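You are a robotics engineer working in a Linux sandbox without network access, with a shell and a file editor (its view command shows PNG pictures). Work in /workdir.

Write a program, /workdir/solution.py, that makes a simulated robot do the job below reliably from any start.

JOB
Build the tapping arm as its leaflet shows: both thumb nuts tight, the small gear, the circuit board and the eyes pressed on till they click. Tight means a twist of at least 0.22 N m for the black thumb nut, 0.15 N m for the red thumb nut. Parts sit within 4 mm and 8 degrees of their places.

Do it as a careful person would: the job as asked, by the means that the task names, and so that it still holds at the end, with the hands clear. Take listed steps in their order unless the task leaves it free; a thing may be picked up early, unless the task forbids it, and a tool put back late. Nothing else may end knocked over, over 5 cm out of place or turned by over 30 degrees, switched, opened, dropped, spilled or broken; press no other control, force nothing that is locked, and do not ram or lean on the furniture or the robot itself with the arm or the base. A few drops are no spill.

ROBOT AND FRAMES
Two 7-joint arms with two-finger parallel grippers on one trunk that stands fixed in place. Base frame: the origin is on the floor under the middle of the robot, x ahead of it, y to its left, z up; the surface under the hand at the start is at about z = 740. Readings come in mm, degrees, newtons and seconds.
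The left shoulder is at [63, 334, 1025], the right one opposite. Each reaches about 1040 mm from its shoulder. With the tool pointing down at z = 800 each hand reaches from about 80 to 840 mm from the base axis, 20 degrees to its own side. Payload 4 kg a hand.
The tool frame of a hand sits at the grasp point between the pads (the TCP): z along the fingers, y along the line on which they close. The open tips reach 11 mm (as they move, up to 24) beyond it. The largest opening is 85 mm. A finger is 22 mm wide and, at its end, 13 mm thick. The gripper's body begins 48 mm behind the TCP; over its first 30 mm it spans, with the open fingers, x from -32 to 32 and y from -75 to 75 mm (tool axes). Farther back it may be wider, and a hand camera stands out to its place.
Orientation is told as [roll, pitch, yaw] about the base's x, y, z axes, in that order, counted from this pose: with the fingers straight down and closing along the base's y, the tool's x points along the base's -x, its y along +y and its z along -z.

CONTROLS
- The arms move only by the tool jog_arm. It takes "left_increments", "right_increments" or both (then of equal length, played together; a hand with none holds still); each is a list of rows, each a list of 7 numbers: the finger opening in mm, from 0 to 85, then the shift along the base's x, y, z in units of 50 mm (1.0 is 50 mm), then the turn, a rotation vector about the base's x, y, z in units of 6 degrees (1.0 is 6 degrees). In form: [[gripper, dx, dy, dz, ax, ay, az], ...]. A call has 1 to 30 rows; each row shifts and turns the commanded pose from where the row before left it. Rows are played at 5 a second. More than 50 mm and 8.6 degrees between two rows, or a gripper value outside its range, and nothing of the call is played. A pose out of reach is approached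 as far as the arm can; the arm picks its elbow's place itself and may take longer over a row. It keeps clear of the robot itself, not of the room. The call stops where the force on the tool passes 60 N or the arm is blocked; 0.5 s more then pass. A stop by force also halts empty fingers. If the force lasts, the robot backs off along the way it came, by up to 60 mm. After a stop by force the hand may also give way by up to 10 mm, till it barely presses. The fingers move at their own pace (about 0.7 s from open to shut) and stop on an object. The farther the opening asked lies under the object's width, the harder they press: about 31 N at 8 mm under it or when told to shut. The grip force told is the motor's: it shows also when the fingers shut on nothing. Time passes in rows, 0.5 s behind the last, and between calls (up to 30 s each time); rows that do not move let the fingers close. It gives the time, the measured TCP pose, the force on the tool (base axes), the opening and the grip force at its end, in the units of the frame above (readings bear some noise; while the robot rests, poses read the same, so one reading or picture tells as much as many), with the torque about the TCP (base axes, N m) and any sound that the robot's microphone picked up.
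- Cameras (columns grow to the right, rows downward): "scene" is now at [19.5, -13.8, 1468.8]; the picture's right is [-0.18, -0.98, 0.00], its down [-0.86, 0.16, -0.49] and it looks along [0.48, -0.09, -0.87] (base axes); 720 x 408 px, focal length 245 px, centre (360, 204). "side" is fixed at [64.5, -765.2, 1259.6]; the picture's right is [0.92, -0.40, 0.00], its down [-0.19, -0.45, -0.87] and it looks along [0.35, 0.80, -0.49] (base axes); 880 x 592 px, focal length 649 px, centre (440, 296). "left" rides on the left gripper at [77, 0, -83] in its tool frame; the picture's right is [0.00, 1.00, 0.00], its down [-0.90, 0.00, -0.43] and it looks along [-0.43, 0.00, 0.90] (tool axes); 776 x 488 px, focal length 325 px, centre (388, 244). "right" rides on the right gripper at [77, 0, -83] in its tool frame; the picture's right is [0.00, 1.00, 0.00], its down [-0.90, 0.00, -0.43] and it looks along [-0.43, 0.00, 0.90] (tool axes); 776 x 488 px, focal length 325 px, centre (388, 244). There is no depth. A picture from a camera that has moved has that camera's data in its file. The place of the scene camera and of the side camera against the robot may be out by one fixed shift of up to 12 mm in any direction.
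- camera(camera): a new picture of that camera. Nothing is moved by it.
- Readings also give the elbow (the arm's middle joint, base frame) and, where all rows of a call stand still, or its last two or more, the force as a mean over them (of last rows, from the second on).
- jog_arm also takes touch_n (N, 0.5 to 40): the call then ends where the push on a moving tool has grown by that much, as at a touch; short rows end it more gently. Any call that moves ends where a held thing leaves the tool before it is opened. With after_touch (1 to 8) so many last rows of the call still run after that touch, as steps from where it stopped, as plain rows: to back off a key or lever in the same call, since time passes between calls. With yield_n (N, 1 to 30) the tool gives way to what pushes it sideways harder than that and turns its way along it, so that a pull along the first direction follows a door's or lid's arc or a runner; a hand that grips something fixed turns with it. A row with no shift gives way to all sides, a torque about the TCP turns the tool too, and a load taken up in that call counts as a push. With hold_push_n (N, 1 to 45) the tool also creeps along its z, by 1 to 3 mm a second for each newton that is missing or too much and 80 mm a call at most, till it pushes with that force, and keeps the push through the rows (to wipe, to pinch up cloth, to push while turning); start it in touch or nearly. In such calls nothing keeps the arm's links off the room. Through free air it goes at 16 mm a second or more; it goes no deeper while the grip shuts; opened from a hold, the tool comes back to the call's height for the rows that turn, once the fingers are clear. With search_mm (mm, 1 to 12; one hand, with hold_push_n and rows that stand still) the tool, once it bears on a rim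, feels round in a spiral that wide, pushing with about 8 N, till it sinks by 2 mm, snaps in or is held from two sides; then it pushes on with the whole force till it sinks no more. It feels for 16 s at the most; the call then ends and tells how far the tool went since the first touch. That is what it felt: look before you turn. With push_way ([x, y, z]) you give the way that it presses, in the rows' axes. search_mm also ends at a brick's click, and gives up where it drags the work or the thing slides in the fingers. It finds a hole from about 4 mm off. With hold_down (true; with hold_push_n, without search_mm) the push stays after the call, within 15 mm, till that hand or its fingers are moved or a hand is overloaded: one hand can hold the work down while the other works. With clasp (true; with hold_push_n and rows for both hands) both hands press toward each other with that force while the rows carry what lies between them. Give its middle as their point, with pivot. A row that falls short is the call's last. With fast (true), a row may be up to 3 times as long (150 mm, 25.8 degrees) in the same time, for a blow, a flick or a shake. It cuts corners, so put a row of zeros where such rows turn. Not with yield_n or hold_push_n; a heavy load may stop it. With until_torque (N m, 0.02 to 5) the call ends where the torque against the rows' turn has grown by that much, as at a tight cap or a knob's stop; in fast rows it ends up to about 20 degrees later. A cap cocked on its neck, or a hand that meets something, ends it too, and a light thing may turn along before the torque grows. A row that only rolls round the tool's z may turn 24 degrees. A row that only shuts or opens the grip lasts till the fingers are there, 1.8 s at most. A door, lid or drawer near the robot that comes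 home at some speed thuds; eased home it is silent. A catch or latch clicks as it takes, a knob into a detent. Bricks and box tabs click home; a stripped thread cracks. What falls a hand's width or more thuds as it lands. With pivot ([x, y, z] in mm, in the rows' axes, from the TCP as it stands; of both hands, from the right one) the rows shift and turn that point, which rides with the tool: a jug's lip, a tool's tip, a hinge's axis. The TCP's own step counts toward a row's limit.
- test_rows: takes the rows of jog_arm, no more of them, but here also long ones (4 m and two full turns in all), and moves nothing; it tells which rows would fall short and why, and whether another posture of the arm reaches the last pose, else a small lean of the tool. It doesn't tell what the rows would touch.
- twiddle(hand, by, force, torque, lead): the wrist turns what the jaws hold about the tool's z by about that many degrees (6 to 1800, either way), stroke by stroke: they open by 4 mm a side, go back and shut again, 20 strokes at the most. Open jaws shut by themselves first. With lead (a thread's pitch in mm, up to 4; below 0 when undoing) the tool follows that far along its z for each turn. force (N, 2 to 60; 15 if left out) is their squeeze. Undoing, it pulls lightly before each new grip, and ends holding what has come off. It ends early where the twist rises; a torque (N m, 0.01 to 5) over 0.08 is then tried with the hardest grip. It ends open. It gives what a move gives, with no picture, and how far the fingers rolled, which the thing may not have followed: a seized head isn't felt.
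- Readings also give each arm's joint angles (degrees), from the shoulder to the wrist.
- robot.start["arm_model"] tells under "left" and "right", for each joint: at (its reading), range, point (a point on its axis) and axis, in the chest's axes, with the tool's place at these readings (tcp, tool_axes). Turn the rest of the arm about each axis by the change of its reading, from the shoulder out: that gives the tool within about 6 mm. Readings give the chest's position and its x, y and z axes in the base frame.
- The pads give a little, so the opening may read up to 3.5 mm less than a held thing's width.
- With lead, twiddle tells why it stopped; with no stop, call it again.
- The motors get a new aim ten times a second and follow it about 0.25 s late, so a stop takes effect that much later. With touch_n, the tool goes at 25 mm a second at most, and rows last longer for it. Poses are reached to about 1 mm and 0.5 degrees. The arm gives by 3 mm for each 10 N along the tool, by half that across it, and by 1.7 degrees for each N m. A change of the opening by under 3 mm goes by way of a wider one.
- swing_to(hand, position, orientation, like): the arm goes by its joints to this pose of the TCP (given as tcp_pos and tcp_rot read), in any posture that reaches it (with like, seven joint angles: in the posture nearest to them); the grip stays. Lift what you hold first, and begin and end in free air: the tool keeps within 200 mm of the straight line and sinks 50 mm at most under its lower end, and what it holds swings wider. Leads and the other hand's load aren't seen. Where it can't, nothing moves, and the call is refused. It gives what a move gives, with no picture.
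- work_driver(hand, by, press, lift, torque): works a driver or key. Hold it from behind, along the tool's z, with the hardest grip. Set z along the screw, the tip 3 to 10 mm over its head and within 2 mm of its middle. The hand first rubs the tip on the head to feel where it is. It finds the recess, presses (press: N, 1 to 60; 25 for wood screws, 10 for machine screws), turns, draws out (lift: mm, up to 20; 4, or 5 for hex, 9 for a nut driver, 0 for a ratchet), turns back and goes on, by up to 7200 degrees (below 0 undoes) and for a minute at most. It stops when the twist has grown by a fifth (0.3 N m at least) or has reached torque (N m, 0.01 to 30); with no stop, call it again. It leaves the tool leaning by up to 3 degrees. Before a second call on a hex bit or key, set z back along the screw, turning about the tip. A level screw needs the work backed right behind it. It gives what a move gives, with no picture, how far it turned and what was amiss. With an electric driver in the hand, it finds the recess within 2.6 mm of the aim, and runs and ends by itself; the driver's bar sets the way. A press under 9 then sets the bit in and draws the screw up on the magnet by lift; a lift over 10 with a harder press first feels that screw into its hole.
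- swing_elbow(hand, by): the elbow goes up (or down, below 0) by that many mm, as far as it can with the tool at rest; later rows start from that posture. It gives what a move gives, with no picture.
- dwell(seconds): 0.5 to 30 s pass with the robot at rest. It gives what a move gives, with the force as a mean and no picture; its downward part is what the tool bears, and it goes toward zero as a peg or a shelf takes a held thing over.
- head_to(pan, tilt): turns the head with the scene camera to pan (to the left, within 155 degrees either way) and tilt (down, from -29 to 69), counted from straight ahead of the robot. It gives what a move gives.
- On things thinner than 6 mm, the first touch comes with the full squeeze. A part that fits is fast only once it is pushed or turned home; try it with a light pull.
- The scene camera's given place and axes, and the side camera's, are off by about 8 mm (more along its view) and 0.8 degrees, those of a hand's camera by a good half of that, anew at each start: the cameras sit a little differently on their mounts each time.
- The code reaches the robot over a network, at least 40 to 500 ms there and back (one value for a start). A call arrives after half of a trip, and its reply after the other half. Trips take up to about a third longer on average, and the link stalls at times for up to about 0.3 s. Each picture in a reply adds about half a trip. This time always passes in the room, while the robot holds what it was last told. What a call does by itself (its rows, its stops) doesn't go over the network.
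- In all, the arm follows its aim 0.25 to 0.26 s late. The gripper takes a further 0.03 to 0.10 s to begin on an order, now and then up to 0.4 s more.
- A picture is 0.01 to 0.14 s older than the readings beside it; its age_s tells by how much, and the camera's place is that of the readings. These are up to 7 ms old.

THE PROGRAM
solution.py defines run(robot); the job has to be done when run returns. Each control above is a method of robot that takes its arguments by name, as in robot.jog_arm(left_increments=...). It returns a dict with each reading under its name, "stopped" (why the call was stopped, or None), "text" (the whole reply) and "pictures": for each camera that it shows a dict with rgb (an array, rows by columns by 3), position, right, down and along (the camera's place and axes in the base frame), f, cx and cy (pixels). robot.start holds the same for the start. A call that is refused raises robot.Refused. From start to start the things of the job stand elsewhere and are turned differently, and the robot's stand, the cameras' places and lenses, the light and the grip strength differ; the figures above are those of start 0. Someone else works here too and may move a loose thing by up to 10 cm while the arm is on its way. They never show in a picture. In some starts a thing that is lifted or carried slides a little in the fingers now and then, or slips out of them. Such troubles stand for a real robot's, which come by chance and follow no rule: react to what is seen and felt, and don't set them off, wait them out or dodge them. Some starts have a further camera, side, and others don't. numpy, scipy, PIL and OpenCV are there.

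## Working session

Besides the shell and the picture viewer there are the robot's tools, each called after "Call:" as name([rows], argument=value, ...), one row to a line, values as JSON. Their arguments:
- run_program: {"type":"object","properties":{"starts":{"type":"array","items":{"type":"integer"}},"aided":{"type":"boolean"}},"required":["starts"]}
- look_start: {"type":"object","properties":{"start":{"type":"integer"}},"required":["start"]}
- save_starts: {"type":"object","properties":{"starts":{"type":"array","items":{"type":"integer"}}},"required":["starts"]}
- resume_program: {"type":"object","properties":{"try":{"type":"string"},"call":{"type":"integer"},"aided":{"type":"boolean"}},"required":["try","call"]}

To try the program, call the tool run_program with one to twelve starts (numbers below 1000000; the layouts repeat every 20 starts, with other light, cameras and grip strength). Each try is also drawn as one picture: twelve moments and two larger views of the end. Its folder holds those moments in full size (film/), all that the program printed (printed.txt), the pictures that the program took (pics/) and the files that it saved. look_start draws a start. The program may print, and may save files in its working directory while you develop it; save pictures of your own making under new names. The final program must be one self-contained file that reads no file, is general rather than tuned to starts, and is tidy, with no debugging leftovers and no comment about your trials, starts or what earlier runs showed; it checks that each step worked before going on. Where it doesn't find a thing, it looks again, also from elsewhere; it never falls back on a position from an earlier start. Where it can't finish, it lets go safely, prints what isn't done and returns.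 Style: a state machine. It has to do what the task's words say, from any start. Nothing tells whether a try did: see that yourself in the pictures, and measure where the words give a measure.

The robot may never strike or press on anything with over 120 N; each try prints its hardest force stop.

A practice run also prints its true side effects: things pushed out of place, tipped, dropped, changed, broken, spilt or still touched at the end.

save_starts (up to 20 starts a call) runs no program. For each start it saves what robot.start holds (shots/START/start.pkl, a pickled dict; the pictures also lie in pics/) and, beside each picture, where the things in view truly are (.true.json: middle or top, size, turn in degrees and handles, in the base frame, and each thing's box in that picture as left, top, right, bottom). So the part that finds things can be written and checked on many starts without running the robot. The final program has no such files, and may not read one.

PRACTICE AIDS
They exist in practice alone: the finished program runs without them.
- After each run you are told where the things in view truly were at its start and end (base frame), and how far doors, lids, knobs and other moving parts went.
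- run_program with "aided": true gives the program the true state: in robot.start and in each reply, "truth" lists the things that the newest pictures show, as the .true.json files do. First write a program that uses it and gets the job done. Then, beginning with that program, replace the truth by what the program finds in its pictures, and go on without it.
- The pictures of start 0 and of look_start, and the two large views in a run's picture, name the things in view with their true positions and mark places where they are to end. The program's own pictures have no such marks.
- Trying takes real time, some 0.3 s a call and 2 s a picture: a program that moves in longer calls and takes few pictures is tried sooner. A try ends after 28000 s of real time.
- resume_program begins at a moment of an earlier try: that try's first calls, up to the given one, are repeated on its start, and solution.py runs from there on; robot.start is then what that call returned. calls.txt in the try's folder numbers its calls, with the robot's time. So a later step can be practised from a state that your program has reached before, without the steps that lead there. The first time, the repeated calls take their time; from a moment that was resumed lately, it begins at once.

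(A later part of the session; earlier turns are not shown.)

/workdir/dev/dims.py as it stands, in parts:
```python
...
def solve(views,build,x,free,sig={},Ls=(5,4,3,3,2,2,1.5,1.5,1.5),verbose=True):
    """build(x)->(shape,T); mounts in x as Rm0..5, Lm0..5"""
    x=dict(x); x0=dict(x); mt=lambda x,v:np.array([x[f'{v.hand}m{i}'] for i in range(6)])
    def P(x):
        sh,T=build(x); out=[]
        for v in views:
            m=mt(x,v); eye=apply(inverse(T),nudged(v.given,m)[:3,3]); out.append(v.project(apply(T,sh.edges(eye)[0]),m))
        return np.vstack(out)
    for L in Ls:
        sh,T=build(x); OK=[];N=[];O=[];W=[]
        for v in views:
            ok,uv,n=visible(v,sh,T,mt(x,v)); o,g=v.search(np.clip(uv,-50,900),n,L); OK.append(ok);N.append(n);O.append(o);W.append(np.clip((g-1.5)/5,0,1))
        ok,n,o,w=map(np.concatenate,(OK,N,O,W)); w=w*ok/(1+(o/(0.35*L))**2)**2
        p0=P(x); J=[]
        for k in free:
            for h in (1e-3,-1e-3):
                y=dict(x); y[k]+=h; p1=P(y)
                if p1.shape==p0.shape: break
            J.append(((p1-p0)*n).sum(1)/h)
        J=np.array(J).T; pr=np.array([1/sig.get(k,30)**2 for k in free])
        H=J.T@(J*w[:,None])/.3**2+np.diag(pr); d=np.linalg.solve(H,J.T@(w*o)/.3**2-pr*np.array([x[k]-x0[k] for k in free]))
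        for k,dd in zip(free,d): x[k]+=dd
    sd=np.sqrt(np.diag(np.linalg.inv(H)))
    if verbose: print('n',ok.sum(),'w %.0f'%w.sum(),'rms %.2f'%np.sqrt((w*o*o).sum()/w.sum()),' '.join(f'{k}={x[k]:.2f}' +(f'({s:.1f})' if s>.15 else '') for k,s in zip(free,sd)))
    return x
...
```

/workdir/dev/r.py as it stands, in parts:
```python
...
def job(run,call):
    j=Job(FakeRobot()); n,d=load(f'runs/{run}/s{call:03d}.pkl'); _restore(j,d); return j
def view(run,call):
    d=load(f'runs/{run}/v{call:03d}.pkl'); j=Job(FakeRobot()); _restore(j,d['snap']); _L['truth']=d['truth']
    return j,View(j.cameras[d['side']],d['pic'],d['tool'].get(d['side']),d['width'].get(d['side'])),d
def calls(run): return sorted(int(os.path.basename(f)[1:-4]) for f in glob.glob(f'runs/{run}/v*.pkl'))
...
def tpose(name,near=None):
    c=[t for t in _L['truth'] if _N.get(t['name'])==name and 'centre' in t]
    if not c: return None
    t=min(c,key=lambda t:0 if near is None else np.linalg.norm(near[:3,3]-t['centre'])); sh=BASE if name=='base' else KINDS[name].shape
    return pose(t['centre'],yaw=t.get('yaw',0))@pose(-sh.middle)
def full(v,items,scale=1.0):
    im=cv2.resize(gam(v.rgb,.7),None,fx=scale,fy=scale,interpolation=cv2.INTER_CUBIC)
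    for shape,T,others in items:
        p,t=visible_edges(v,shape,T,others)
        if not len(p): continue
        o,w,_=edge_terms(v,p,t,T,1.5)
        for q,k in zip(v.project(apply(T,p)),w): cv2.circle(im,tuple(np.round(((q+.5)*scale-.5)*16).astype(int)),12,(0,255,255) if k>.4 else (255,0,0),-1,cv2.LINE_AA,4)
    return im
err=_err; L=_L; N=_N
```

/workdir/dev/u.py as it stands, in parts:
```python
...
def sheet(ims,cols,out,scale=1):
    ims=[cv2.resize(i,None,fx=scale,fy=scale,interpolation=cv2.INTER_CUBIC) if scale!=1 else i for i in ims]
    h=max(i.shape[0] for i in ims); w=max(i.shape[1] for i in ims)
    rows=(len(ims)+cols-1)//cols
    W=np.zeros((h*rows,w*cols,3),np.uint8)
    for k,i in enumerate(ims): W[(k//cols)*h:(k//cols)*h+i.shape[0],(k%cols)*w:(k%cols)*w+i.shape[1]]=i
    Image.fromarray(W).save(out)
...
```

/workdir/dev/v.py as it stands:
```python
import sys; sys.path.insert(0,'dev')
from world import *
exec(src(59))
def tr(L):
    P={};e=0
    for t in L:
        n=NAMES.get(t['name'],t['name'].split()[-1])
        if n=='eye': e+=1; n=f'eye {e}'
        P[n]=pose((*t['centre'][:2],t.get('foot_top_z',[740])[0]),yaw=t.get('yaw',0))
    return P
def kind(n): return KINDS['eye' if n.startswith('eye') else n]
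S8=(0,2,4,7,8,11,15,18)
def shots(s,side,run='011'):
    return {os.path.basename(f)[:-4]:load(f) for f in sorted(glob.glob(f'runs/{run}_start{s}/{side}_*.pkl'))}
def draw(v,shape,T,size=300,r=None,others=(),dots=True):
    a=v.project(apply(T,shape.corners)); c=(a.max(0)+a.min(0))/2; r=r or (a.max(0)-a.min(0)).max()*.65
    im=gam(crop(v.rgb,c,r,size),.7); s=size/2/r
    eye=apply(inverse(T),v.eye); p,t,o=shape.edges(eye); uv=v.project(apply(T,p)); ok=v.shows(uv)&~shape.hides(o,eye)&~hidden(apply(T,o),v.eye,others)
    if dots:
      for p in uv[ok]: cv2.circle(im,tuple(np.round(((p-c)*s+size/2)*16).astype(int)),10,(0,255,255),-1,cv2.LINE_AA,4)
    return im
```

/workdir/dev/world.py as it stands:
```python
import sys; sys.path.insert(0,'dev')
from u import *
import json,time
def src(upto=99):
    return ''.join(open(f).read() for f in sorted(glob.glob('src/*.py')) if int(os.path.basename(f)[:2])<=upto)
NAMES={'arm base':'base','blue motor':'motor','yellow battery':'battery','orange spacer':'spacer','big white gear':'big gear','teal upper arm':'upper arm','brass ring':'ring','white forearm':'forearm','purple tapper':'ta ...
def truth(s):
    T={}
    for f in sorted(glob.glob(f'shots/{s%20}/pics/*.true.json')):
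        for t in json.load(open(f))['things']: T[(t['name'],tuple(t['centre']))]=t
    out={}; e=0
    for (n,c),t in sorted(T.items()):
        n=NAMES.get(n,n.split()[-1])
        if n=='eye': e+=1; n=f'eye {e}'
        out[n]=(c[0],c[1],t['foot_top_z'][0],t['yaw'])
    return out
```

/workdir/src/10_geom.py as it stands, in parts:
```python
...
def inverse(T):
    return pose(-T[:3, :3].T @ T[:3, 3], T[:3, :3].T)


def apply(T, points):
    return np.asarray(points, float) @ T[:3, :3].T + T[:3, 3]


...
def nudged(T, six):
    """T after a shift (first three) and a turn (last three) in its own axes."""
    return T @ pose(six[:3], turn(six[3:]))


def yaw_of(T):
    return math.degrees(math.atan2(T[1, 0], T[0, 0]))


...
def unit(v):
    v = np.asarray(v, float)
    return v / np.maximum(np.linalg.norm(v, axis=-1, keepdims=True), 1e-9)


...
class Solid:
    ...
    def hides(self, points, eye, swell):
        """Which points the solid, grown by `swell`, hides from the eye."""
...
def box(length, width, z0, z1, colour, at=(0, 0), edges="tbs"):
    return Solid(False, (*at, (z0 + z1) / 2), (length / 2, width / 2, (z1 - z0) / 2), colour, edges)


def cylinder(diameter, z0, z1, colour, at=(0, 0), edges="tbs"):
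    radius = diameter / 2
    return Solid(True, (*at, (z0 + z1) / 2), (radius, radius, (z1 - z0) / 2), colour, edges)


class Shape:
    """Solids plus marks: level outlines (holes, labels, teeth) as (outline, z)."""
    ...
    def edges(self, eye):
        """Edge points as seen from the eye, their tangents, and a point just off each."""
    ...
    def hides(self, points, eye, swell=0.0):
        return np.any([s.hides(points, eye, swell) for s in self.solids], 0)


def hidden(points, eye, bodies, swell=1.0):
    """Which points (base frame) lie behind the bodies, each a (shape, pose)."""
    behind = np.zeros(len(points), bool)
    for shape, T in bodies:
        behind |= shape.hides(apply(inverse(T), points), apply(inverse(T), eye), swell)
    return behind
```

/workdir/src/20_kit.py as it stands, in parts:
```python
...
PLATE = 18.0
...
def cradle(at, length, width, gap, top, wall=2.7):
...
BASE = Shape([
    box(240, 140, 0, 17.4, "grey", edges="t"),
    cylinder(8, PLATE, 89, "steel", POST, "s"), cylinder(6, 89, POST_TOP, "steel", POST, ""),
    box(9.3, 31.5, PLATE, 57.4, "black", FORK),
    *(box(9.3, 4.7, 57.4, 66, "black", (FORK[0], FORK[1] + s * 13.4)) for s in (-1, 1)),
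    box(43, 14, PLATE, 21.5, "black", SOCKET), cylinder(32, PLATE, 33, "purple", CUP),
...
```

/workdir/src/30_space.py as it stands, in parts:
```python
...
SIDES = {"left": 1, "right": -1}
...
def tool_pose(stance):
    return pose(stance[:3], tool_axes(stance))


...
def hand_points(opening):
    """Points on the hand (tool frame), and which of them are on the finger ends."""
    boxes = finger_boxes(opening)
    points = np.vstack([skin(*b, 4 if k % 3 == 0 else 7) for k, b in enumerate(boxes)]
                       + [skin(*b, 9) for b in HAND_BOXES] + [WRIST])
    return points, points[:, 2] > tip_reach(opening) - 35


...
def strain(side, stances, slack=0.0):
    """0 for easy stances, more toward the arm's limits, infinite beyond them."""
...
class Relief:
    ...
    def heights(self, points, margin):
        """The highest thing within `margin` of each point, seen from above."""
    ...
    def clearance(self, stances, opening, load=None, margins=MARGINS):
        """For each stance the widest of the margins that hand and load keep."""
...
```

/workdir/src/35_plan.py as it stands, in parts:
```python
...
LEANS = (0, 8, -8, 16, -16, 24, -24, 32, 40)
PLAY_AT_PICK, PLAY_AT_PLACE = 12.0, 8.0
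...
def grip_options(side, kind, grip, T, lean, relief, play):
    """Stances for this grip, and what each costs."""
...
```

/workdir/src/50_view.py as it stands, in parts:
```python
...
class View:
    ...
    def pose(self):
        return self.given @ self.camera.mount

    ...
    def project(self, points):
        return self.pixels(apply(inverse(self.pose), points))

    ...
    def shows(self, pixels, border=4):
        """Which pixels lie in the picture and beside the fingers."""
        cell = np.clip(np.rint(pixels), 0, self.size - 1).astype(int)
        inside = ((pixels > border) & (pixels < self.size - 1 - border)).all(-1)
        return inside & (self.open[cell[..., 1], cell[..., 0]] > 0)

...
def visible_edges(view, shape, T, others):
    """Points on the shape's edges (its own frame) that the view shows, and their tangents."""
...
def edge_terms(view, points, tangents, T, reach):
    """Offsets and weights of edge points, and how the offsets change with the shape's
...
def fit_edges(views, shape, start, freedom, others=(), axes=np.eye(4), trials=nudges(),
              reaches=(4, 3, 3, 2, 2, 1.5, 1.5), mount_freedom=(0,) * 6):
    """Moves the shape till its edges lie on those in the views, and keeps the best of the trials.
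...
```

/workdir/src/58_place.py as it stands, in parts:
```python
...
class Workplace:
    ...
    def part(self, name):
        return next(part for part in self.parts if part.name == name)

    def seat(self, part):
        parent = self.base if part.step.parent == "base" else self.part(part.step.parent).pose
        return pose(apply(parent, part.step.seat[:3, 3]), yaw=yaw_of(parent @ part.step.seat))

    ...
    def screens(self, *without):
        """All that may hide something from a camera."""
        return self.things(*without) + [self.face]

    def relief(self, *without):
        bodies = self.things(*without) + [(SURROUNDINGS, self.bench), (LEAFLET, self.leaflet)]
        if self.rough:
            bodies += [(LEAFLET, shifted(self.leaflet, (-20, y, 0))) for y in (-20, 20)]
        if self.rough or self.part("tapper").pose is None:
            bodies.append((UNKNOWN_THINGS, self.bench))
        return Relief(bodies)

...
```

View /workdir/runs/014_start1/film.png

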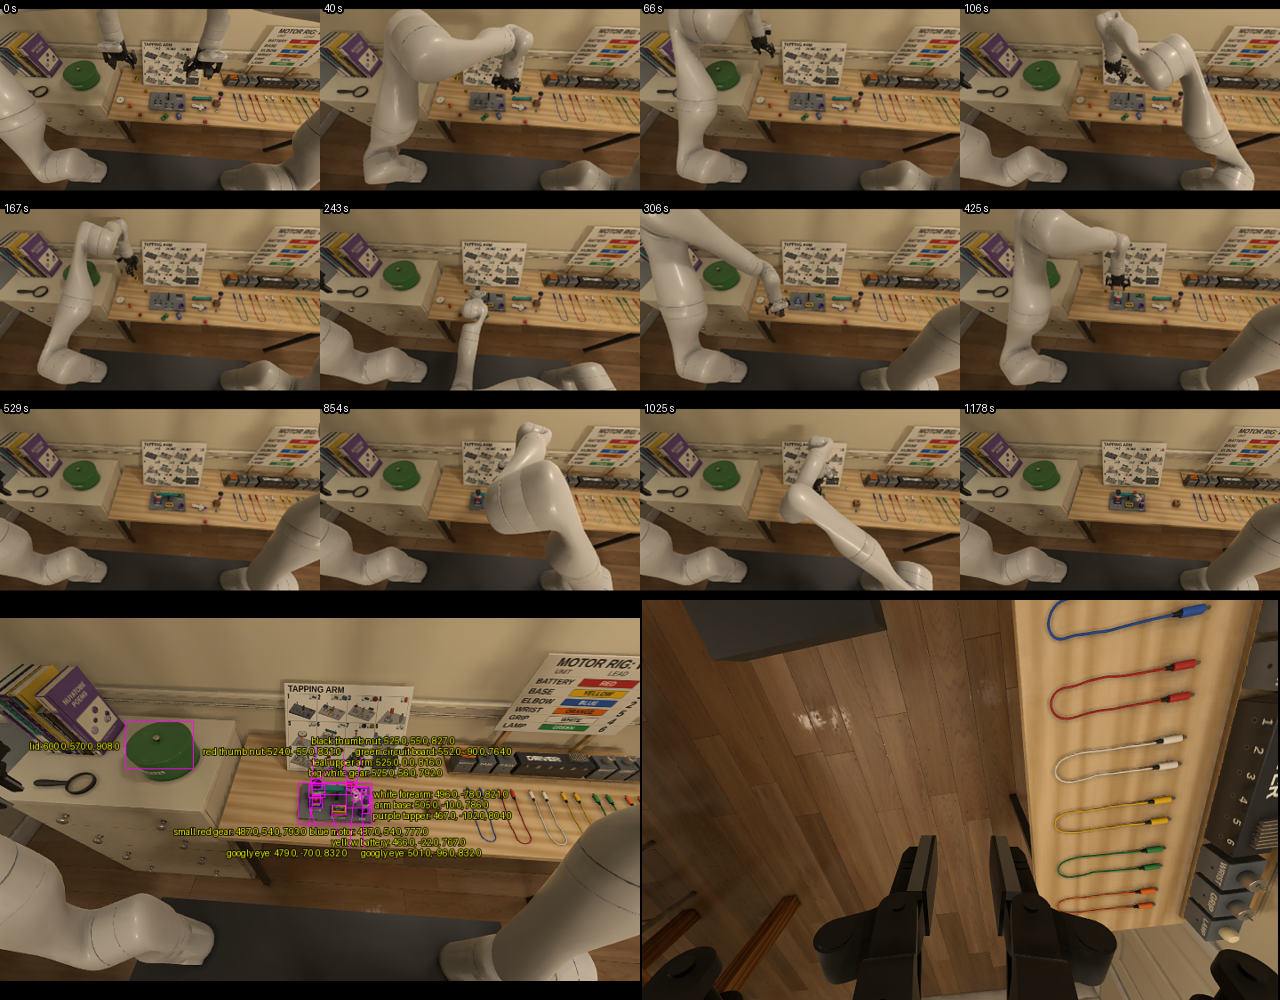

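```bash
cd /workdir && for r in runs/014*; do echo $r; ls -l --time-style=full-iso $r/s0{00,07}.pkl $r/film.png $r/printed.txt | awk '{print $7,$9}'; done; python - <<'E'
import glob,os
fs=sorted(glob.glob('runs/014_start1/[sv]*.pkl'),key=lambda f:int(f[-7:-4]))
print([(f[-8:-4],round(os.path.getmtime(f)-os.path.getmtime(fs[0]))) for f in fs[::12]])
E
head -30 runs/014_start1/calls.txt | cut -c1-150; sed -n 76,100p runs/014_start1/calls.txt | cut -c1-150;  sed -n 240,252p runs/014_start1/calls.txt | cut -c1-150
```

```text
runs/014_start1
00:00:00.000000000 runs/014_start1/film.png
10:48:14.907211483 runs/014_start1/printed.txt
10:24:45.502506032 runs/014_start1/s000.pkl
10:24:58.364805924 runs/014_start1/s007.pkl
runs/014_start13
00:00:00.000000000 runs/014_start13/film.png
10:41:21.022381062 runs/014_start13/printed.txt
10:24:45.052160049 runs/014_start13/s000.pkl
10:25:01.109635349 runs/014_start13/s007.pkl
runs/014_start6
00:00:00.000000000 runs/014_start6/film.png
10:29:58.358627619 runs/014_start6/printed.txt
10:24:44.939200276 runs/014_start6/s000.pkl
10:24:59.998670290 runs/014_start6/s007.pkl
[('s000', 0), ('v036', 76), ('v067', 202), ('v092', 292), ('s118', 399), ('s139', 474), ('v165', 552), ('s190', 628), ('s216', 675), ('v241', 727), ('s264', 1007), ('s289', 1089), ('v311', 1149), ('s335', 1356), ('s354', 1393)]
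1 1.8 s jog_arm
2 5.0 s swing_to
3 8.1 s jog_arm
4 10.0 s jog_arm
5 12.8 s swing_to
6 16.1 s jog_arm
7 16.4 s camera
8 19.6 s jog_arm
9 25.5 s jog_arm
10 25.9 s camera
11 27.3 s jog_arm
12 30.2 s jog_arm
13 30.6 s camera
14 32.0 s jog_arm
15 35.1 s jog_arm
16 35.5 s camera
17 36.9 s jog_arm
18 40.1 s jog_arm
19 40.5 s camera
20 41.9 s jog_arm
21 45.4 s jog_arm
22 45.8 s camera
23 47.2 s jog_arm
24 50.1 s jog_arm
25 50.4 s camera
26 51.9 s jog_arm
27 58.6 s jog_arm
28 58.9 s camera
29 60.4 s jog_arm
30 65.5 s jog_arm
76 194.1 s jog_arm
77 195.6 s jog_arm
78 197.5 s jog_arm
79 197.9 s camera
80 200.4 s jog_arm
81 206.2 s jog_arm
82 207.4 s jog_arm
83 215.7 s jog_arm
84 216.0 s camera
85 217.7 s jog_arm
86 219.1 s jog_arm
87 222.2 s jog_arm
88 223.9 s jog_arm
89 224.3 s camera
90 226.4 s jog_arm
91 229.9 s jog_arm
92 230.3 s camera
93 232.1 s jog_arm
94 233.2 s jog_arm
95 235.1 s jog_arm
96 243.0 s jog_arm
97 244.5 s jog_arm
98 246.1 s jog_arm
99 248.0 s jog_arm
100 248.4 s camera
240 549.4 s jog_arm
241 549.8 s camera
242 551.6 s jog_arm
243 552.7 s jog_arm
244 555.3 s jog_arm
245 606.8 s twiddle
246 666.8 s twiddle
247 728.3 s twiddle
248 740.6 s twiddle
249 742.0 s jog_arm
250 743.8 s jog_arm
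251 744.2 s camera
252 746.9 s jog_arm
```

```bash
cd /workdir && cat > dev/t9.py <<'E'
from r import *
run='014_start1'; ims=[]
for c in calls(run):
    j,v,d=view(run,c); p=j.part; pl=j.place
    if d['state']=='align' and p.name in('board','spacer'):
        f=fit_edges([v],BASE,pl.base,(.5,.5,0,0,0,.3),pl.screens(pl.base),reaches=(2,2,1.5,1.5))
        T=d['tool'][d['side']]@j.held; print(c,f.support,err('base',f.pose),err(p.name,T))
        ims.append(full(v,[(BASE,f.pose,pl.screens(pl.base)),(p.shape,T,())],1.6)[:620])
sheet(ims,1,'dev/t.png')
E
python dev/t9.py
```

```text
113 0.23266965347740448 base:[ 0.3 -0.7 -0. ] y0.1 board:[-0.3 -0.2 -0.6] y-0.1
153 0.4797317572203824 base:[-0.1 -0.1 -0. ] y0.1 spacer:[ 0.   0.1 -0.4]
```

View /workdir/dev/t.png

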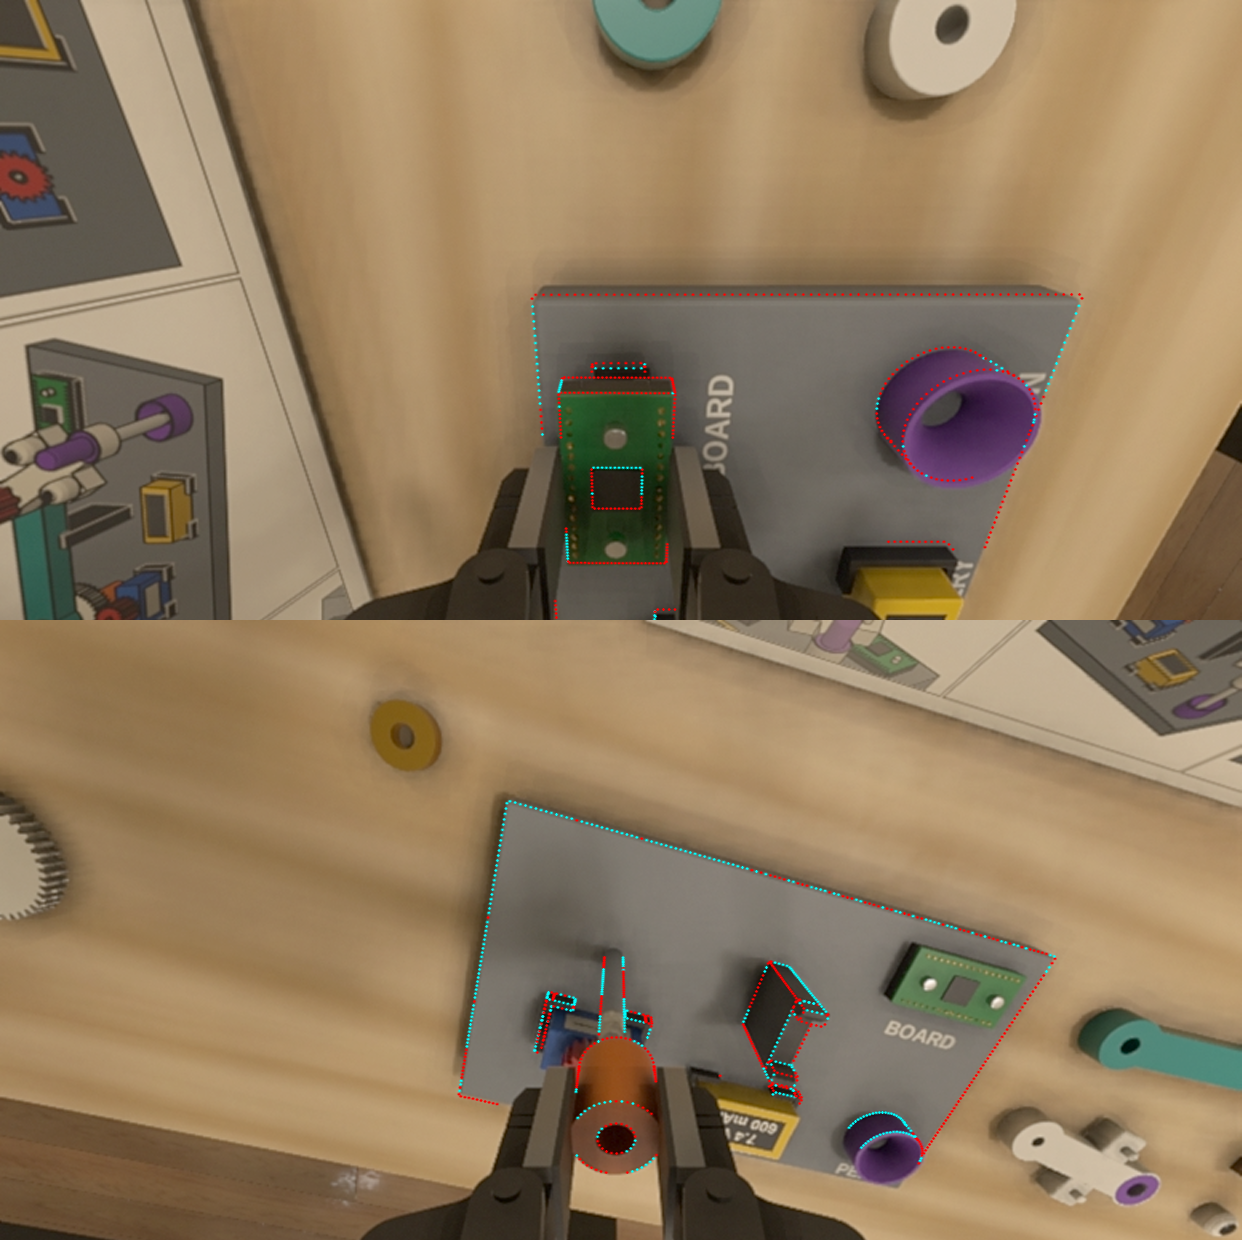

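```bash
cd /workdir && cat > dev/dim2.py <<'E'
"""generic dimension fit: obs = list of dict(views, T, freedom, others); mounts of `cams` are fitted too"""
from r import *
np.set_printoptions(precision=2,suppress=True,linewidth=200)
def refit(obs,build,x,sig,reaches=(4,3,3,2,2,1.5,1.5,1.5),cams=(),verbose=True):
    x=dict(x); x0=dict(x); keys=[k for k in x if sig.get(k,sig['*'])>0]; cams=list(cams); nk=len(keys); n=nk+6*len(cams)
    G=lambda x:build(type('G',(),x))
    for reach in reaches:
        sh=G(x); alts=[]
        for k in keys:
            y=dict(x); y[k]+=1e-4; alts.append(G(y))
        pr=np.r_[[1/sig.get(k,sig['*'])**2 for k in keys],np.tile(1/np.array([4,4,8,.5,.5,.5])**2,len(cams))]
        H=np.diag(pr); b=-pr*np.r_[[x[k]-x0[k] for k in keys],np.zeros(6*len(cams))]; later=[]; W=[]
        for o in obs:
            T=o['T']; Js=[];Os=[];Ws=[]
            for v in o['views']:
                eye=apply(inverse(T),v.eye); p,t,beside=sh.edges(eye)
                keep=v.shows(v.project(apply(T,p)))&(np.linalg.norm(np.cross(unit(p-eye),t),axis=1)>.3)
                keep[keep]=~sh.hides(beside[keep],eye)&~hidden(apply(T,beside[keep]),v.eye,getattr(v,'others',()))
                if keep.sum()<8: continue
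                off,w,rates=edge_terms(v,p[keep],t[keep],T,reach); J=np.zeros((len(off),n+6)); J[:,n:]=rates[:,:6]
                for i,a in enumerate(alts):
                    q=a.edges(eye)[0]
                    if q.shape==p.shape: J[:,i]=((q-p)[keep]/1e-4*rates[:,:3]).sum(1)
                if v.camera in cams: i=nk+6*cams.index(v.camera); J[:,i:i+6]=rates[:,6:]
                Js.append(J); Os.append(off); Ws.append(w)
            if not Js: continue
            J,off,w=map(np.concatenate,(Js,Os,Ws)); W.append(w.mean()); o['sup']=w.mean()
            s=np.array(o['freedom'],float); A=J.T*w@J; g=J.T@(w*off); A[n:,n:]+=np.diag(1/np.maximum(s,1e-4)**2)
            K=np.linalg.inv(A[n:,n:]); H=H+A[:n,:n]-A[:n,n:]@K@A[n:,:n]; b=b+g[:n]-A[:n,n:]@K@g[n:]; later.append((o,K,A[n:,:n],g[n:],s))
        d=np.linalg.solve(H,b) if n else np.zeros(0)
        for k,dd in zip(keys,d): x[k]+=dd
        for i,c in enumerate(cams): c.mount=nudged(c.mount,d[nk+6*i:nk+6*i+6])
        for o,K,B,g,s in later: o['T']=nudged(o['T'],K@(g-B@d)*(s>0))
    sd=np.sqrt(np.diag(np.linalg.inv(H))) if n else []
    if verbose: print('n',len(W),'sup %.2f min %.2f'%(np.mean(W),np.min(W)),' '.join(f'{k}={x[k]:.2f}'+(f'({s:.1f})' if s>.15 else '') for k,s in zip(keys,sd)))
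    return x,G(x)
def lean(v):
    "drop the heavy caches"
    v.slopes=tuple(a.astype(np.float32) for a in v.slopes); v.maps={}; return v
def mtxt(c): return np.r_[c.mount[:3,3],Rotation.from_matrix(c.mount[:3,:3]).as_rotvec(degrees=True)]
E
cat > dev/t14.py <<'E'
from dim2 import *
def build(g,pe='tb'):
    def cr(at,l,w,gap,top): return cradle(at,l,w,gap,top,g.wall)
    return Shape([box(g.L,g.W,g.z0,g.z,'grey',edges=pe),cylinder(g.pd,PLATE,82,'steel',(g.px,g.py),'s'),cylinder(8,82,92,'steel',(g.px,g.py),''),
      box(g.fl,g.fw,PLATE,g.fh,'black',(g.fx,g.fy)),*(box(g.fl,g.ft,g.fh,g.fh2,'black',(g.fx,g.fy+s*(g.fw-g.ft)/2)) for s in(-1,1)),
      box(g.sl,g.sw,PLATE,g.sh,'black',(g.sx,g.sy)),cylinder(g.cd,PLATE,g.ch,'purple',(g.cx,g.cy)),*cr((g.mx,g.my),g.ml,g.mw,g.mg,g.mh),*cr((g.bx,g.by),g.bl,g.bw,g.bg,g.bh)],step=2.5)
x=dict(L=240,W=140,z0=0,z=17.4,pd=8,px=-65,py=20,fl=9.3,fw=31.5,fh=57.4,fh2=66,ft=4.7,fx=5,fy=20,sl=43,sw=14,sh=21.5,sx=80,sy=48,cd=32,ch=33,cx=90,cy=-40,mx=-65,my=-17,ml=42,mw=22,mg=23,mh=25.5,bx=12,by=-40,bl=50,bw=28,bg=26.5,bh=24.7,wall=2.7)
obs=[];cams=[]
for run in ('014_start1','014_start13','014_start6'):
    C=calls(run); cs={}; sv=dict(views=[],freedom=(3,3,0,0,0,1),tag=run+' survey'); j0=job(run,57 if run!='014_start6' else 58); cs={s:j0.cameras[s] for s in SIDES}; cams+=cs.values(); sv['T']=j0.place.base; obs.append(sv); n=0
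    for c in C:
        j,v,d=view(run,c)
        if d['side']=='scene': continue
        v.camera=cs[d['side']]; lean(v)
        if d['state']=='survey':
            v.others=[j0.place.face]
            if len(visible_edges(v,BASE,sv['T'],())[0])>300: sv['views'].append(v); sv['truth']=tpose('base')
        elif d['state'] in('align','release') and n<16:
            v.others=j.place.screens(j.place.base); n+=1
            obs.append(dict(views=[v],T=sv['T'].copy(),freedom=(1,1,0,0,0,.5),tag=f"{run} {c} {d['side']} {d['state']} {j.part.name}",truth=tpose('base'),ref=sv))
m0=[mtxt(c) for c in cams]
x,sh=refit(obs,build,x,{'*':0},reaches=(4,3,2),cams=cams)
x,sh=refit(obs,build,x,{'*':.7},reaches=(3,2,2,1.5,1.5,1.5),cams=cams)
for c,m in zip(cams,m0): print(mtxt(c),mtxt(c)-m)
for o in obs: print(o['tag'],'%.2f'%o['sup'],(o['T']-o.get('ref',dict(T=o['truth']))['T'])[:2,3],'%.2f'%(yaw_of(o['T'])-yaw_of(o.get('ref',o)['T'])))
ims=[full(o['views'][0],[(sh,o['T'],o['views'][0].others)],1.6)[:620] for o in obs if o['tag'].endswith(('start1 113 right align board','start1 71 left align battery'))]
sheet(ims,1,'dev/t.png')
E
time python dev/t14.py
```

```text
n 39 sup 0.53 min 0.34 
n 39 sup 0.51 min 0.31 L=239.23 W=139.43 z0=0.11 z=16.79 pd=7.79 px=-65.03 py=19.98 fl=9.19 fw=31.39 fh=56.62 fh2=65.31 ft=4.64 fx=5.03 fy=19.95 sl=43.03 sw=14.07 sh=21.43 sx=80.07 sy=47.48 cd=31.90 ch=32.91 cx=89.35 cy=-39.71 mx=-64.99 my=-17.03 ml=41.69 mw=21.65 mg=22.65 mh=25.23 bx=12.02 by=-40.08 bl=49.71 bw=27.68 bg=26.60 bh=24.28 wall=2.69
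[ 0.83 -0.02 -2.28 -0.46  0.1  -0.13] [-0.17 -0.98  0.93 -0.16  0.04  0.03]
[-0.38 -0.73  2.49  0.15 -0.56 -0.13] [ 0.17 -0.38  1.1  -0.02 -0.02  0.02]
[-2.13  4.45 -3.29  0.68 -0.26 -0.18] [ 0.51 -0.48  1.09 -0.05 -0.08  0.01]
[ 3.02 -1.92 -1.97  0.05 -0.09  0.39] [ 0.4  -0.57  0.82 -0.06 -0.05 -0.  ]
[ 2.7  -4.33  3.03 -0.04  0.03  0.22] [ 0.46 -0.31  1.02 -0.01 -0.09  0.02]
[-0.4  -4.22 17.38 -0.35 -0.14 -0.5 ] [ 0.02 -0.58  0.89 -0.08  0.01  0.02]
014_start1 survey 0.49 [ 0.32 -0.02] 0.00
014_start1 71 left align battery 0.49 [-0.24  0.17] -0.04
014_start1 79 left release battery 0.47 [-0.24 -0.12] -0.02
014_start1 92 right align motor 0.54 [ 0.05 -0.16] 0.00
014_start1 100 right release motor 0.54 [ 0.4  -0.74] 0.02
014_start1 113 left align board 0.36 [ 0.32 -0.47] 0.02
014_start1 122 left release board 0.52 [ 0.08 -0.33] 0.04
014_start1 133 left align small gear 0.50 [-0.25 -0.45] -0.01
014_start1 142 left release small gear 0.52 [-0.03 -0.1 ] -0.02
014_start1 153 left align spacer 0.61 [-0.2   0.19] 0.00
014_start1 165 left release spacer 0.59 [-0.14  0.88] -0.02
014_start1 176 left align big gear 0.58 [-0.18  0.49] -0.00
014_start1 185 left release big gear 0.54 [-0.05  0.2 ] 0.02
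014_start1 198 right align upper arm 0.72 [-0.09 -0.03] -0.08
014_start1 206 right release upper arm 0.60 [ 0.19 -0.14] -0.07
014_start1 219 left align ring 0.54 [-0.29  0.03] 0.05
014_start1 228 left release ring 0.51 [-0.09 -0.33] 0.09
014_start13 survey 0.51 [-0.07 -0.23] 0.00
014_start13 70 left align battery 0.52 [0.19 0.14] -0.05
014_start13 78 left release battery 0.51 [-0.1   0.05] -0.05
014_start13 89 left align motor 0.37 [0.01 0.08] 0.01
014_start13 96 left release motor 0.54 [0.02 0.36] -0.04
014_start13 109 right align board 0.46 [ 0.26 -0.03] 0.01
014_start13 116 right release board 0.57 [0.13 0.26] -0.02
014_start13 129 left align small gear 0.55 [0.3  0.14] 0.00
014_start13 138 left release small gear 0.53 [0.12 0.11] 0.05
014_start13 149 left align spacer 0.53 [0.12 0.17] 0.07
014_start13 159 left release spacer 0.46 [-0.38 -0.07] 0.01
014_start13 170 left align big gear 0.59 [-0.13  0.17] -0.09
014_start13 179 left release big gear 0.52 [ 0.04 -0.01] -0.00
014_start13 195 right align upper arm 0.67 [-0.06  0.41] 0.05
014_start13 204 right release upper arm 0.55 [-0.03  0.07] 0.05
014_start13 217 left align ring 0.53 [0.04 0.55] 0.05
014_start13 227 left release ring 0.53 [-0.67 -0.66] 0.06
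014_start6 survey 0.47 [-0.51  0.88] 0.00
014_start6 71 left align battery 0.40 [ 0.1  -0.52] -0.26
014_start6 79 left release battery 0.45 [0.53 0.09] -0.11
014_start6 90 left align motor 0.31 [-0.13 -0.33] -0.25
014_start6 95 left release motor 0.36 [ 0.01 -0.28] -0.24
real	2m5.593s
user	1m57.593s
sys	0m3.632s
```

```bash
cd /workdir && cat dev/offplan.py; cat > dev/t15.py <<'E'
from r import *
np.set_printoptions(precision=1,suppress=True,linewidth=200)
j=job('014_start6',95); pl=j.place; part=pl.part('board'); print(pl.leaflet[:3,3],yaw_of(pl.leaflet),pl.bench[:3,3],part.pose[:3,3])
rel=pl.relief(part.pose); seat=pl.seat(part); print(seat[:3,3])
for side in SIDES:
  for g in part.kind.grips:
    for lean in LEANS:
        st,c=grip_options(side,part.kind,g,seat,lean,rel,PLAY_AT_PLACE)
        print(side,g.width,lean,st[:,3],strain(side,st),rel.clearance(st,g.width+8),c)
E
python dev/t15.py
```

```text
from world import *
exec(src(35))
SEQ=[('battery',(*BATTERY_BAY,18),0),('motor',(*MOTOR_BAY,18),0),('board',(*SOCKET,21.5),0),('small gear',(*MOTOR_BAY,45),0),('spacer',(*POST,18),0),('big gear',(*POST,47),0),('upper arm',(-10,20,57),0),('ring',(*POST,70),0),('black nut',(*POST,79),0),
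('forearm',(67.5,-10,70),-53.13),('tapper',(*CUP,18),0),('red nut',(*ELBOW,84),0),('eye 1',(72+13.6,-16+10.2,83),0),('eye 2',(72-13.6,-16-10.2,83),0)]
for s in map(int,sys.argv[1:]):
    t0=time.time(); tr=truth(s); P={n:pose(v[:3],yaw=v[3]) for n,v in tr.items()}
    Tx,Ty=tr['tapper'][:2]; K=lambda n:KINDS[n.rstrip(' 12')]
    lf=P.get('leaflet',pose((Tx+237,Ty+330,740),yaw=-90)); 
    fixed=[(SURROUNDINGS,pose((Tx-150,Ty+710,740))),(BASE,P['base']),(LEAFLET,lf@pose(yaw=90)),(BLOCK,pose((Tx,Ty,740)))]
    out=[]
    for n,at,yw in SEQ:
        tgt=P['base']@pose(at,yaw=yw); others=fixed+[(K(m).shape,P[m]) for m,_,_ in SEQ if m!=n]
        G=grasps(K(n),P[n],tgt,Relief(others),leans=(0,) if 'nut' in n else LEANS)
        r='NONE'
        for g in G[:4]:
            load=apply(inverse(tool_pose(g.pick))@P[n],K(n).shape.corners)
            rt=find_route(g.side,g.pick+55*UP,at_height(g.place,max(g.place[2]+20,740+130 if at[2]>40 or n in('spacer','tapper') else 0)),Relief(others),g.grip.width,load)
            if rt: r=f'{g.side[0]}{g.cost:.1f} l{g.pick[4]:.0f} z{rt[0][2]-740:.0f}/{len(rt)}'; break
            r='NOROUTE'
        out.append(f'{n}:{r}'); P[n]=tgt
    print(s,'%.0fs'%(time.time()-t0),' | '.join(out))
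[640.7  -9.3 740. ] -0.0434975368518043 [255.1 371.1 740. ] [375.2 296.7 740. ]
[500.1 -62.2 758. ]
left 26 0 [279.  99.] [0. 0.] [0. 0.] [inf inf]
left 26 8 [279.  99.] [0.1 0. ] [0. 0.] [inf inf]
left 26 -8 [279.  99.] [0. 0.] [0. 0.] [inf inf]
left 26 16 [279.  99.] [0.1 0. ] [0. 0.] [inf inf]
left 26 -16 [279.  99.] [0. 0.] [0. 0.] [inf inf]
left 26 24 [279.  99.] [0.4 0. ] [0. 0.] [inf inf]
left 26 -24 [279.  99.] [0.  0.2] [0. 0.] [inf inf]
left 26 32 [279.  99.] [inf  0.] [0. 0.] [inf inf]
left 26 40 [279.  99.] [inf  0.] [0. 0.] [inf inf]
left 50 0 [189.   9.] [0. 0.] [0. 0.] [inf inf]
left 50 8 [189.   9.] [0. 0.] [0. 0.] [inf inf]
left 50 -8 [189.   9.] [0. 0.] [0. 0.] [inf inf]
left 50 16 [189.   9.] [0. 0.] [0. 0.] [inf inf]
left 50 -16 [189.   9.] [0. 0.] [0. 0.] [inf inf]
left 50 24 [189.   9.] [0. 0.] [0. 0.] [inf inf]
left 50 -24 [189.   9.] [0. 0.] [0. 0.] [inf inf]
left 50 32 [189.   9.] [0.  0.5] [0. 0.] [inf inf]
left 50 40 [189.   9.] [ 0. inf] [0. 0.] [inf inf]
right 26 0 [279.  99.] [0. 0.] [0. 0.] [inf inf]
right 26 8 [279.  99.] [0. 0.] [0. 0.] [inf inf]
right 26 -8 [279.  99.] [0. 0.] [0. 0.] [inf inf]
right 26 16 [279.  99.] [0. 0.] [0. 0.] [inf inf]
right 26 -16 [279.  99.] [0. 0.] [0. 0.] [inf inf]
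right 26 24 [279.  99.] [0. 0.] [0. 0.] [inf inf]
right 26 -24 [279.  99.] [0. 0.] [0. 0.] [inf inf]
right 26 32 [279.  99.] [0. 0.] [0. 0.] [inf inf]
right 26 40 [279.  99.] [0. 0.] [0. 0.] [inf inf]
right 50 0 [189. 369.] [0.  0.4] [0. 0.] [inf inf]
right 50 8 [189. 369.] [0.  0.5] [0. 0.] [inf inf]
right 50 -8 [189. 369.] [0.  0.3] [0. 0.] [inf inf]
right 50 16 [189. 369.] [0.  0.5] [0. 0.] [inf inf]
right 50 -16 [189. 369.] [0.  0.3] [0. 0.] [inf inf]
right 50 24 [189. 369.] [ 0. inf] [0. 0.] [inf inf]
right 50 -24 [189. 369.] [0.  0.2] [0. 0.] [inf inf]
right 50 32 [189. 369.] [ 0. inf] [0. 0.] [inf inf]
right 50 40 [189. 369.] [ 0. inf] [0. 0.] [inf inf]
```

```bash
cd /workdir && cat > dev/t15.py <<'E'
from r import *
np.set_printoptions(precision=1,suppress=True,linewidth=200)
j=job('014_start6',95); pl=j.place; part=pl.part('board')
rel=pl.relief(part.pose); seat=pl.seat(part); side='right'
for g in part.kind.grips:
    for lean in (0,8,16,24,32,-8,-16,-24):
        st,c=grip_options(side,part.kind,g,seat,lean,rel,PLAY_AT_PLACE)
        for s in st:
            loc,onf=hand_points(g.width+8); P=apply(tool_pose(s),loc); h=rel.heights(P,1.5); pen=h-P[:,2]+np.where(onf,.5,1.5); bad=pen>0
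            k=pen.argmax(); print(g.width,lean,round(s[3]),bad.sum(),'pen %.1f'%pen[k],'tool',loc[k],'h %.0f'%(h[k]-740),'onbase',apply(inverse(pl.base),P[k]))
E
python dev/t15.py
```

```text
26 0 279 13 pen 11.1 tool [-14.  72. -18.] h 72 onbase [ 94.  120.   61.9]
26 0 99 13 pen 11.1 tool [ -7. -72. -18.] h 72 onbase [ 73.  120.   61.9]
26 8 279 11 pen 11.9 tool [-14.  72. -18.] h 72 onbase [ 98.  120.   61.1]
26 8 99 7 pen 10.0 tool [  0. -72. -18.] h 72 onbase [ 75.8 120.   63. ]
26 16 279 12 pen 13.6 tool [-14.  72. -18.] h 72 onbase [101.7 120.   59.4]
26 16 99 7 pen 9.7 tool [  0. -72. -18.] h 72 onbase [ 71.8 120.   63.3]
26 24 279 16 pen 20.7 tool [-14.   72.  -24.9] h 82 onbase [107.7 120.   63.3]
26 24 99 5 pen 7.4 tool [  7. -72. -18.] h 72 onbase [ 74.2 120.   65.6]
26 32 279 23 pen 30.1 tool [-14.  72. -18.] h 82 onbase [107.7 120.   53.9]
26 32 99 6 pen 8.1 tool [-14. -72. -18.] h 60 onbase [ 52.3 120.   53.9]
26 -8 279 7 pen 10.0 tool [  0.  72. -18.] h 72 onbase [ 75.8 120.   63. ]
26 -8 99 11 pen 11.9 tool [ 14. -72. -18.] h 72 onbase [ 98.  120.   61.1]
26 -16 279 7 pen 9.7 tool [  0.  72. -18.] h 72 onbase [ 71.8 120.   63.3]
26 -16 99 12 pen 13.6 tool [ 14. -72. -18.] h 72 onbase [101.7 120.   59.4]
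26 -24 279 5 pen 7.4 tool [ -7.  72. -18.] h 72 onbase [ 74.2 120.   65.6]
26 -24 99 16 pen 20.7 tool [ 14.  -72.  -24.9] h 82 onbase [107.7 120.   63.3]
50 0 189 38 pen 36.1 tool [105.  12. -62.] h 138 onbase [ 92. 153. 103.]
50 0 369 2 pen 8.5 tool [ 14.  72. -18.] h 66 onbase [ 8. 34. 59.]
50 8 189 4 pen 9.3 tool [-14. -72. -18.] h 66 onbase [ 8.  30.4 58.2]
50 8 369 1 pen 5.4 tool [ 14.  72. -18.] h 66 onbase [ 8.  37.9 62.1]
50 16 189 3 pen 8.9 tool [ -7. -72. -18.] h 66 onbase [ 8.  33.8 58.6]
50 16 369 2 pen 1.0 tool [-60. -30. -70.] h 94 onbase [110.  127.4  94. ]
50 24 189 4 pen 10.3 tool [ -7. -72. -18.] h 66 onbase [ 8.  30.6 57.2]
50 24 369 43 pen 25.8 tool [-60.  -30.  -78.8] h 116 onbase [110.  138.5  91.2]
50 32 189 5 pen 8.6 tool [  0. -72. -18.] h 66 onbase [ 8.  33.7 58.9]
50 32 369 128 pen 53.1 tool [-60.  -30.  -87.5] h 138 onbase [110. 150.  86.]
50 -8 189 89 pen 61.0 tool [105.  -4. -62.] h 149 onbase [ 76.  161.9  89.1]
50 -8 369 4 pen 9.3 tool [ 14.  72. -18.] h 66 onbase [ 8.  30.4 58.2]
50 -16 189 181 pen 90.9 tool [105.   20.  -69.7] h 171 onbase [100.  170.6  81.2]
50 -16 369 3 pen 8.9 tool [  7.  72. -18.] h 66 onbase [ 8.  33.8 58.6]
50 -24 189 321 pen 118.5 tool [105.   20.  -69.7] h 182 onbase [100.  175.9  64.6]
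50 -24 369 4 pen 10.3 tool [  7.  72. -18.] h 66 onbase [ 8.  30.6 57.2]
```

```bash
cd /workdir && python - <<'E'
import sys; sys.path.insert(0,'dev')
from world import *
for s in range(20):
    t=truth(s); T=t['tapper']; b=t['base']; lf=t.get('leaflet')
    print(s,'T',T[:2],'base-T',(b[0]-T[0],b[1]-T[1]),'yaw',b[3],'leaf',lf and (lf[0]-T[0],lf[1]-T[1],lf[3]), len(t))
E
```

```text
0 T (355.0, -290.0) base-T (-37.0, 331.0) yaw -90.0 leaf None 16
1 T (505.0, -340.0) base-T (0.0, 330.0) yaw -90.0 leaf None 16
2 T (455.0, -290.0) base-T (-64.0, 321.0) yaw 95.0 leaf None 16
3 T (355.0, -440.0) base-T (0.0, 330.0) yaw -90.0 leaf (237.0, 330.0, -90.0) 16
4 T (505.0, -340.0) base-T (0.0, 330.0) yaw -90.0 leaf None 16
5 T (355.0, -290.0) base-T (0.0, 330.0) yaw -90.0 leaf (237.0, 330.0, -90.0) 16
6 T (405.0, -340.0) base-T (35.0, 349.0) yaw -81.0 leaf (237.0, 330.0, -90.0) 16
7 T (355.0, -390.0) base-T (0.0, 330.0) yaw -90.0 leaf (237.0, 330.0, -90.0) 16
8 T (405.0, -440.0) base-T (13.0, 373.0) yaw -91.0 leaf (219.0, 324.0, -92.0) 16
9 T (455.0, -290.0) base-T (42.0, 347.0) yaw -90.0 leaf None 16
10 T (455.0, -390.0) base-T (-30.0, 349.0) yaw -90.0 leaf None 16
11 T (355.0, -290.0) base-T (28.0, 308.0) yaw -87.0 leaf (237.0, 330.0, -90.0) 16
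12 T (455.0, -390.0) base-T (30.0, 324.0) yaw -77.0 leaf None 16
13 T (505.0, -340.0) base-T (37.0, 356.0) yaw -86.0 leaf (237.0, 330.0, -90.0) 16
14 T (455.0, -290.0) base-T (0.0, 330.0) yaw -90.0 leaf None 16
15 T (705.0, -340.0) base-T (-28.0, 324.0) yaw -103.0 leaf None 15
16 T (455.0, -290.0) base-T (-22.0, 344.0) yaw 103.0 leaf None 16
17 T (405.0, -340.0) base-T (7.0, 304.0) yaw -91.0 leaf (218.0, 343.0, -91.0) 16
18 T (455.0, -290.0) base-T (16.0, 354.0) yaw -105.0 leaf None 16
19 T (455.0, -390.0) base-T (-1.0, 347.0) yaw -86.0 leaf (234.0, 329.0, -91.0) 16
```

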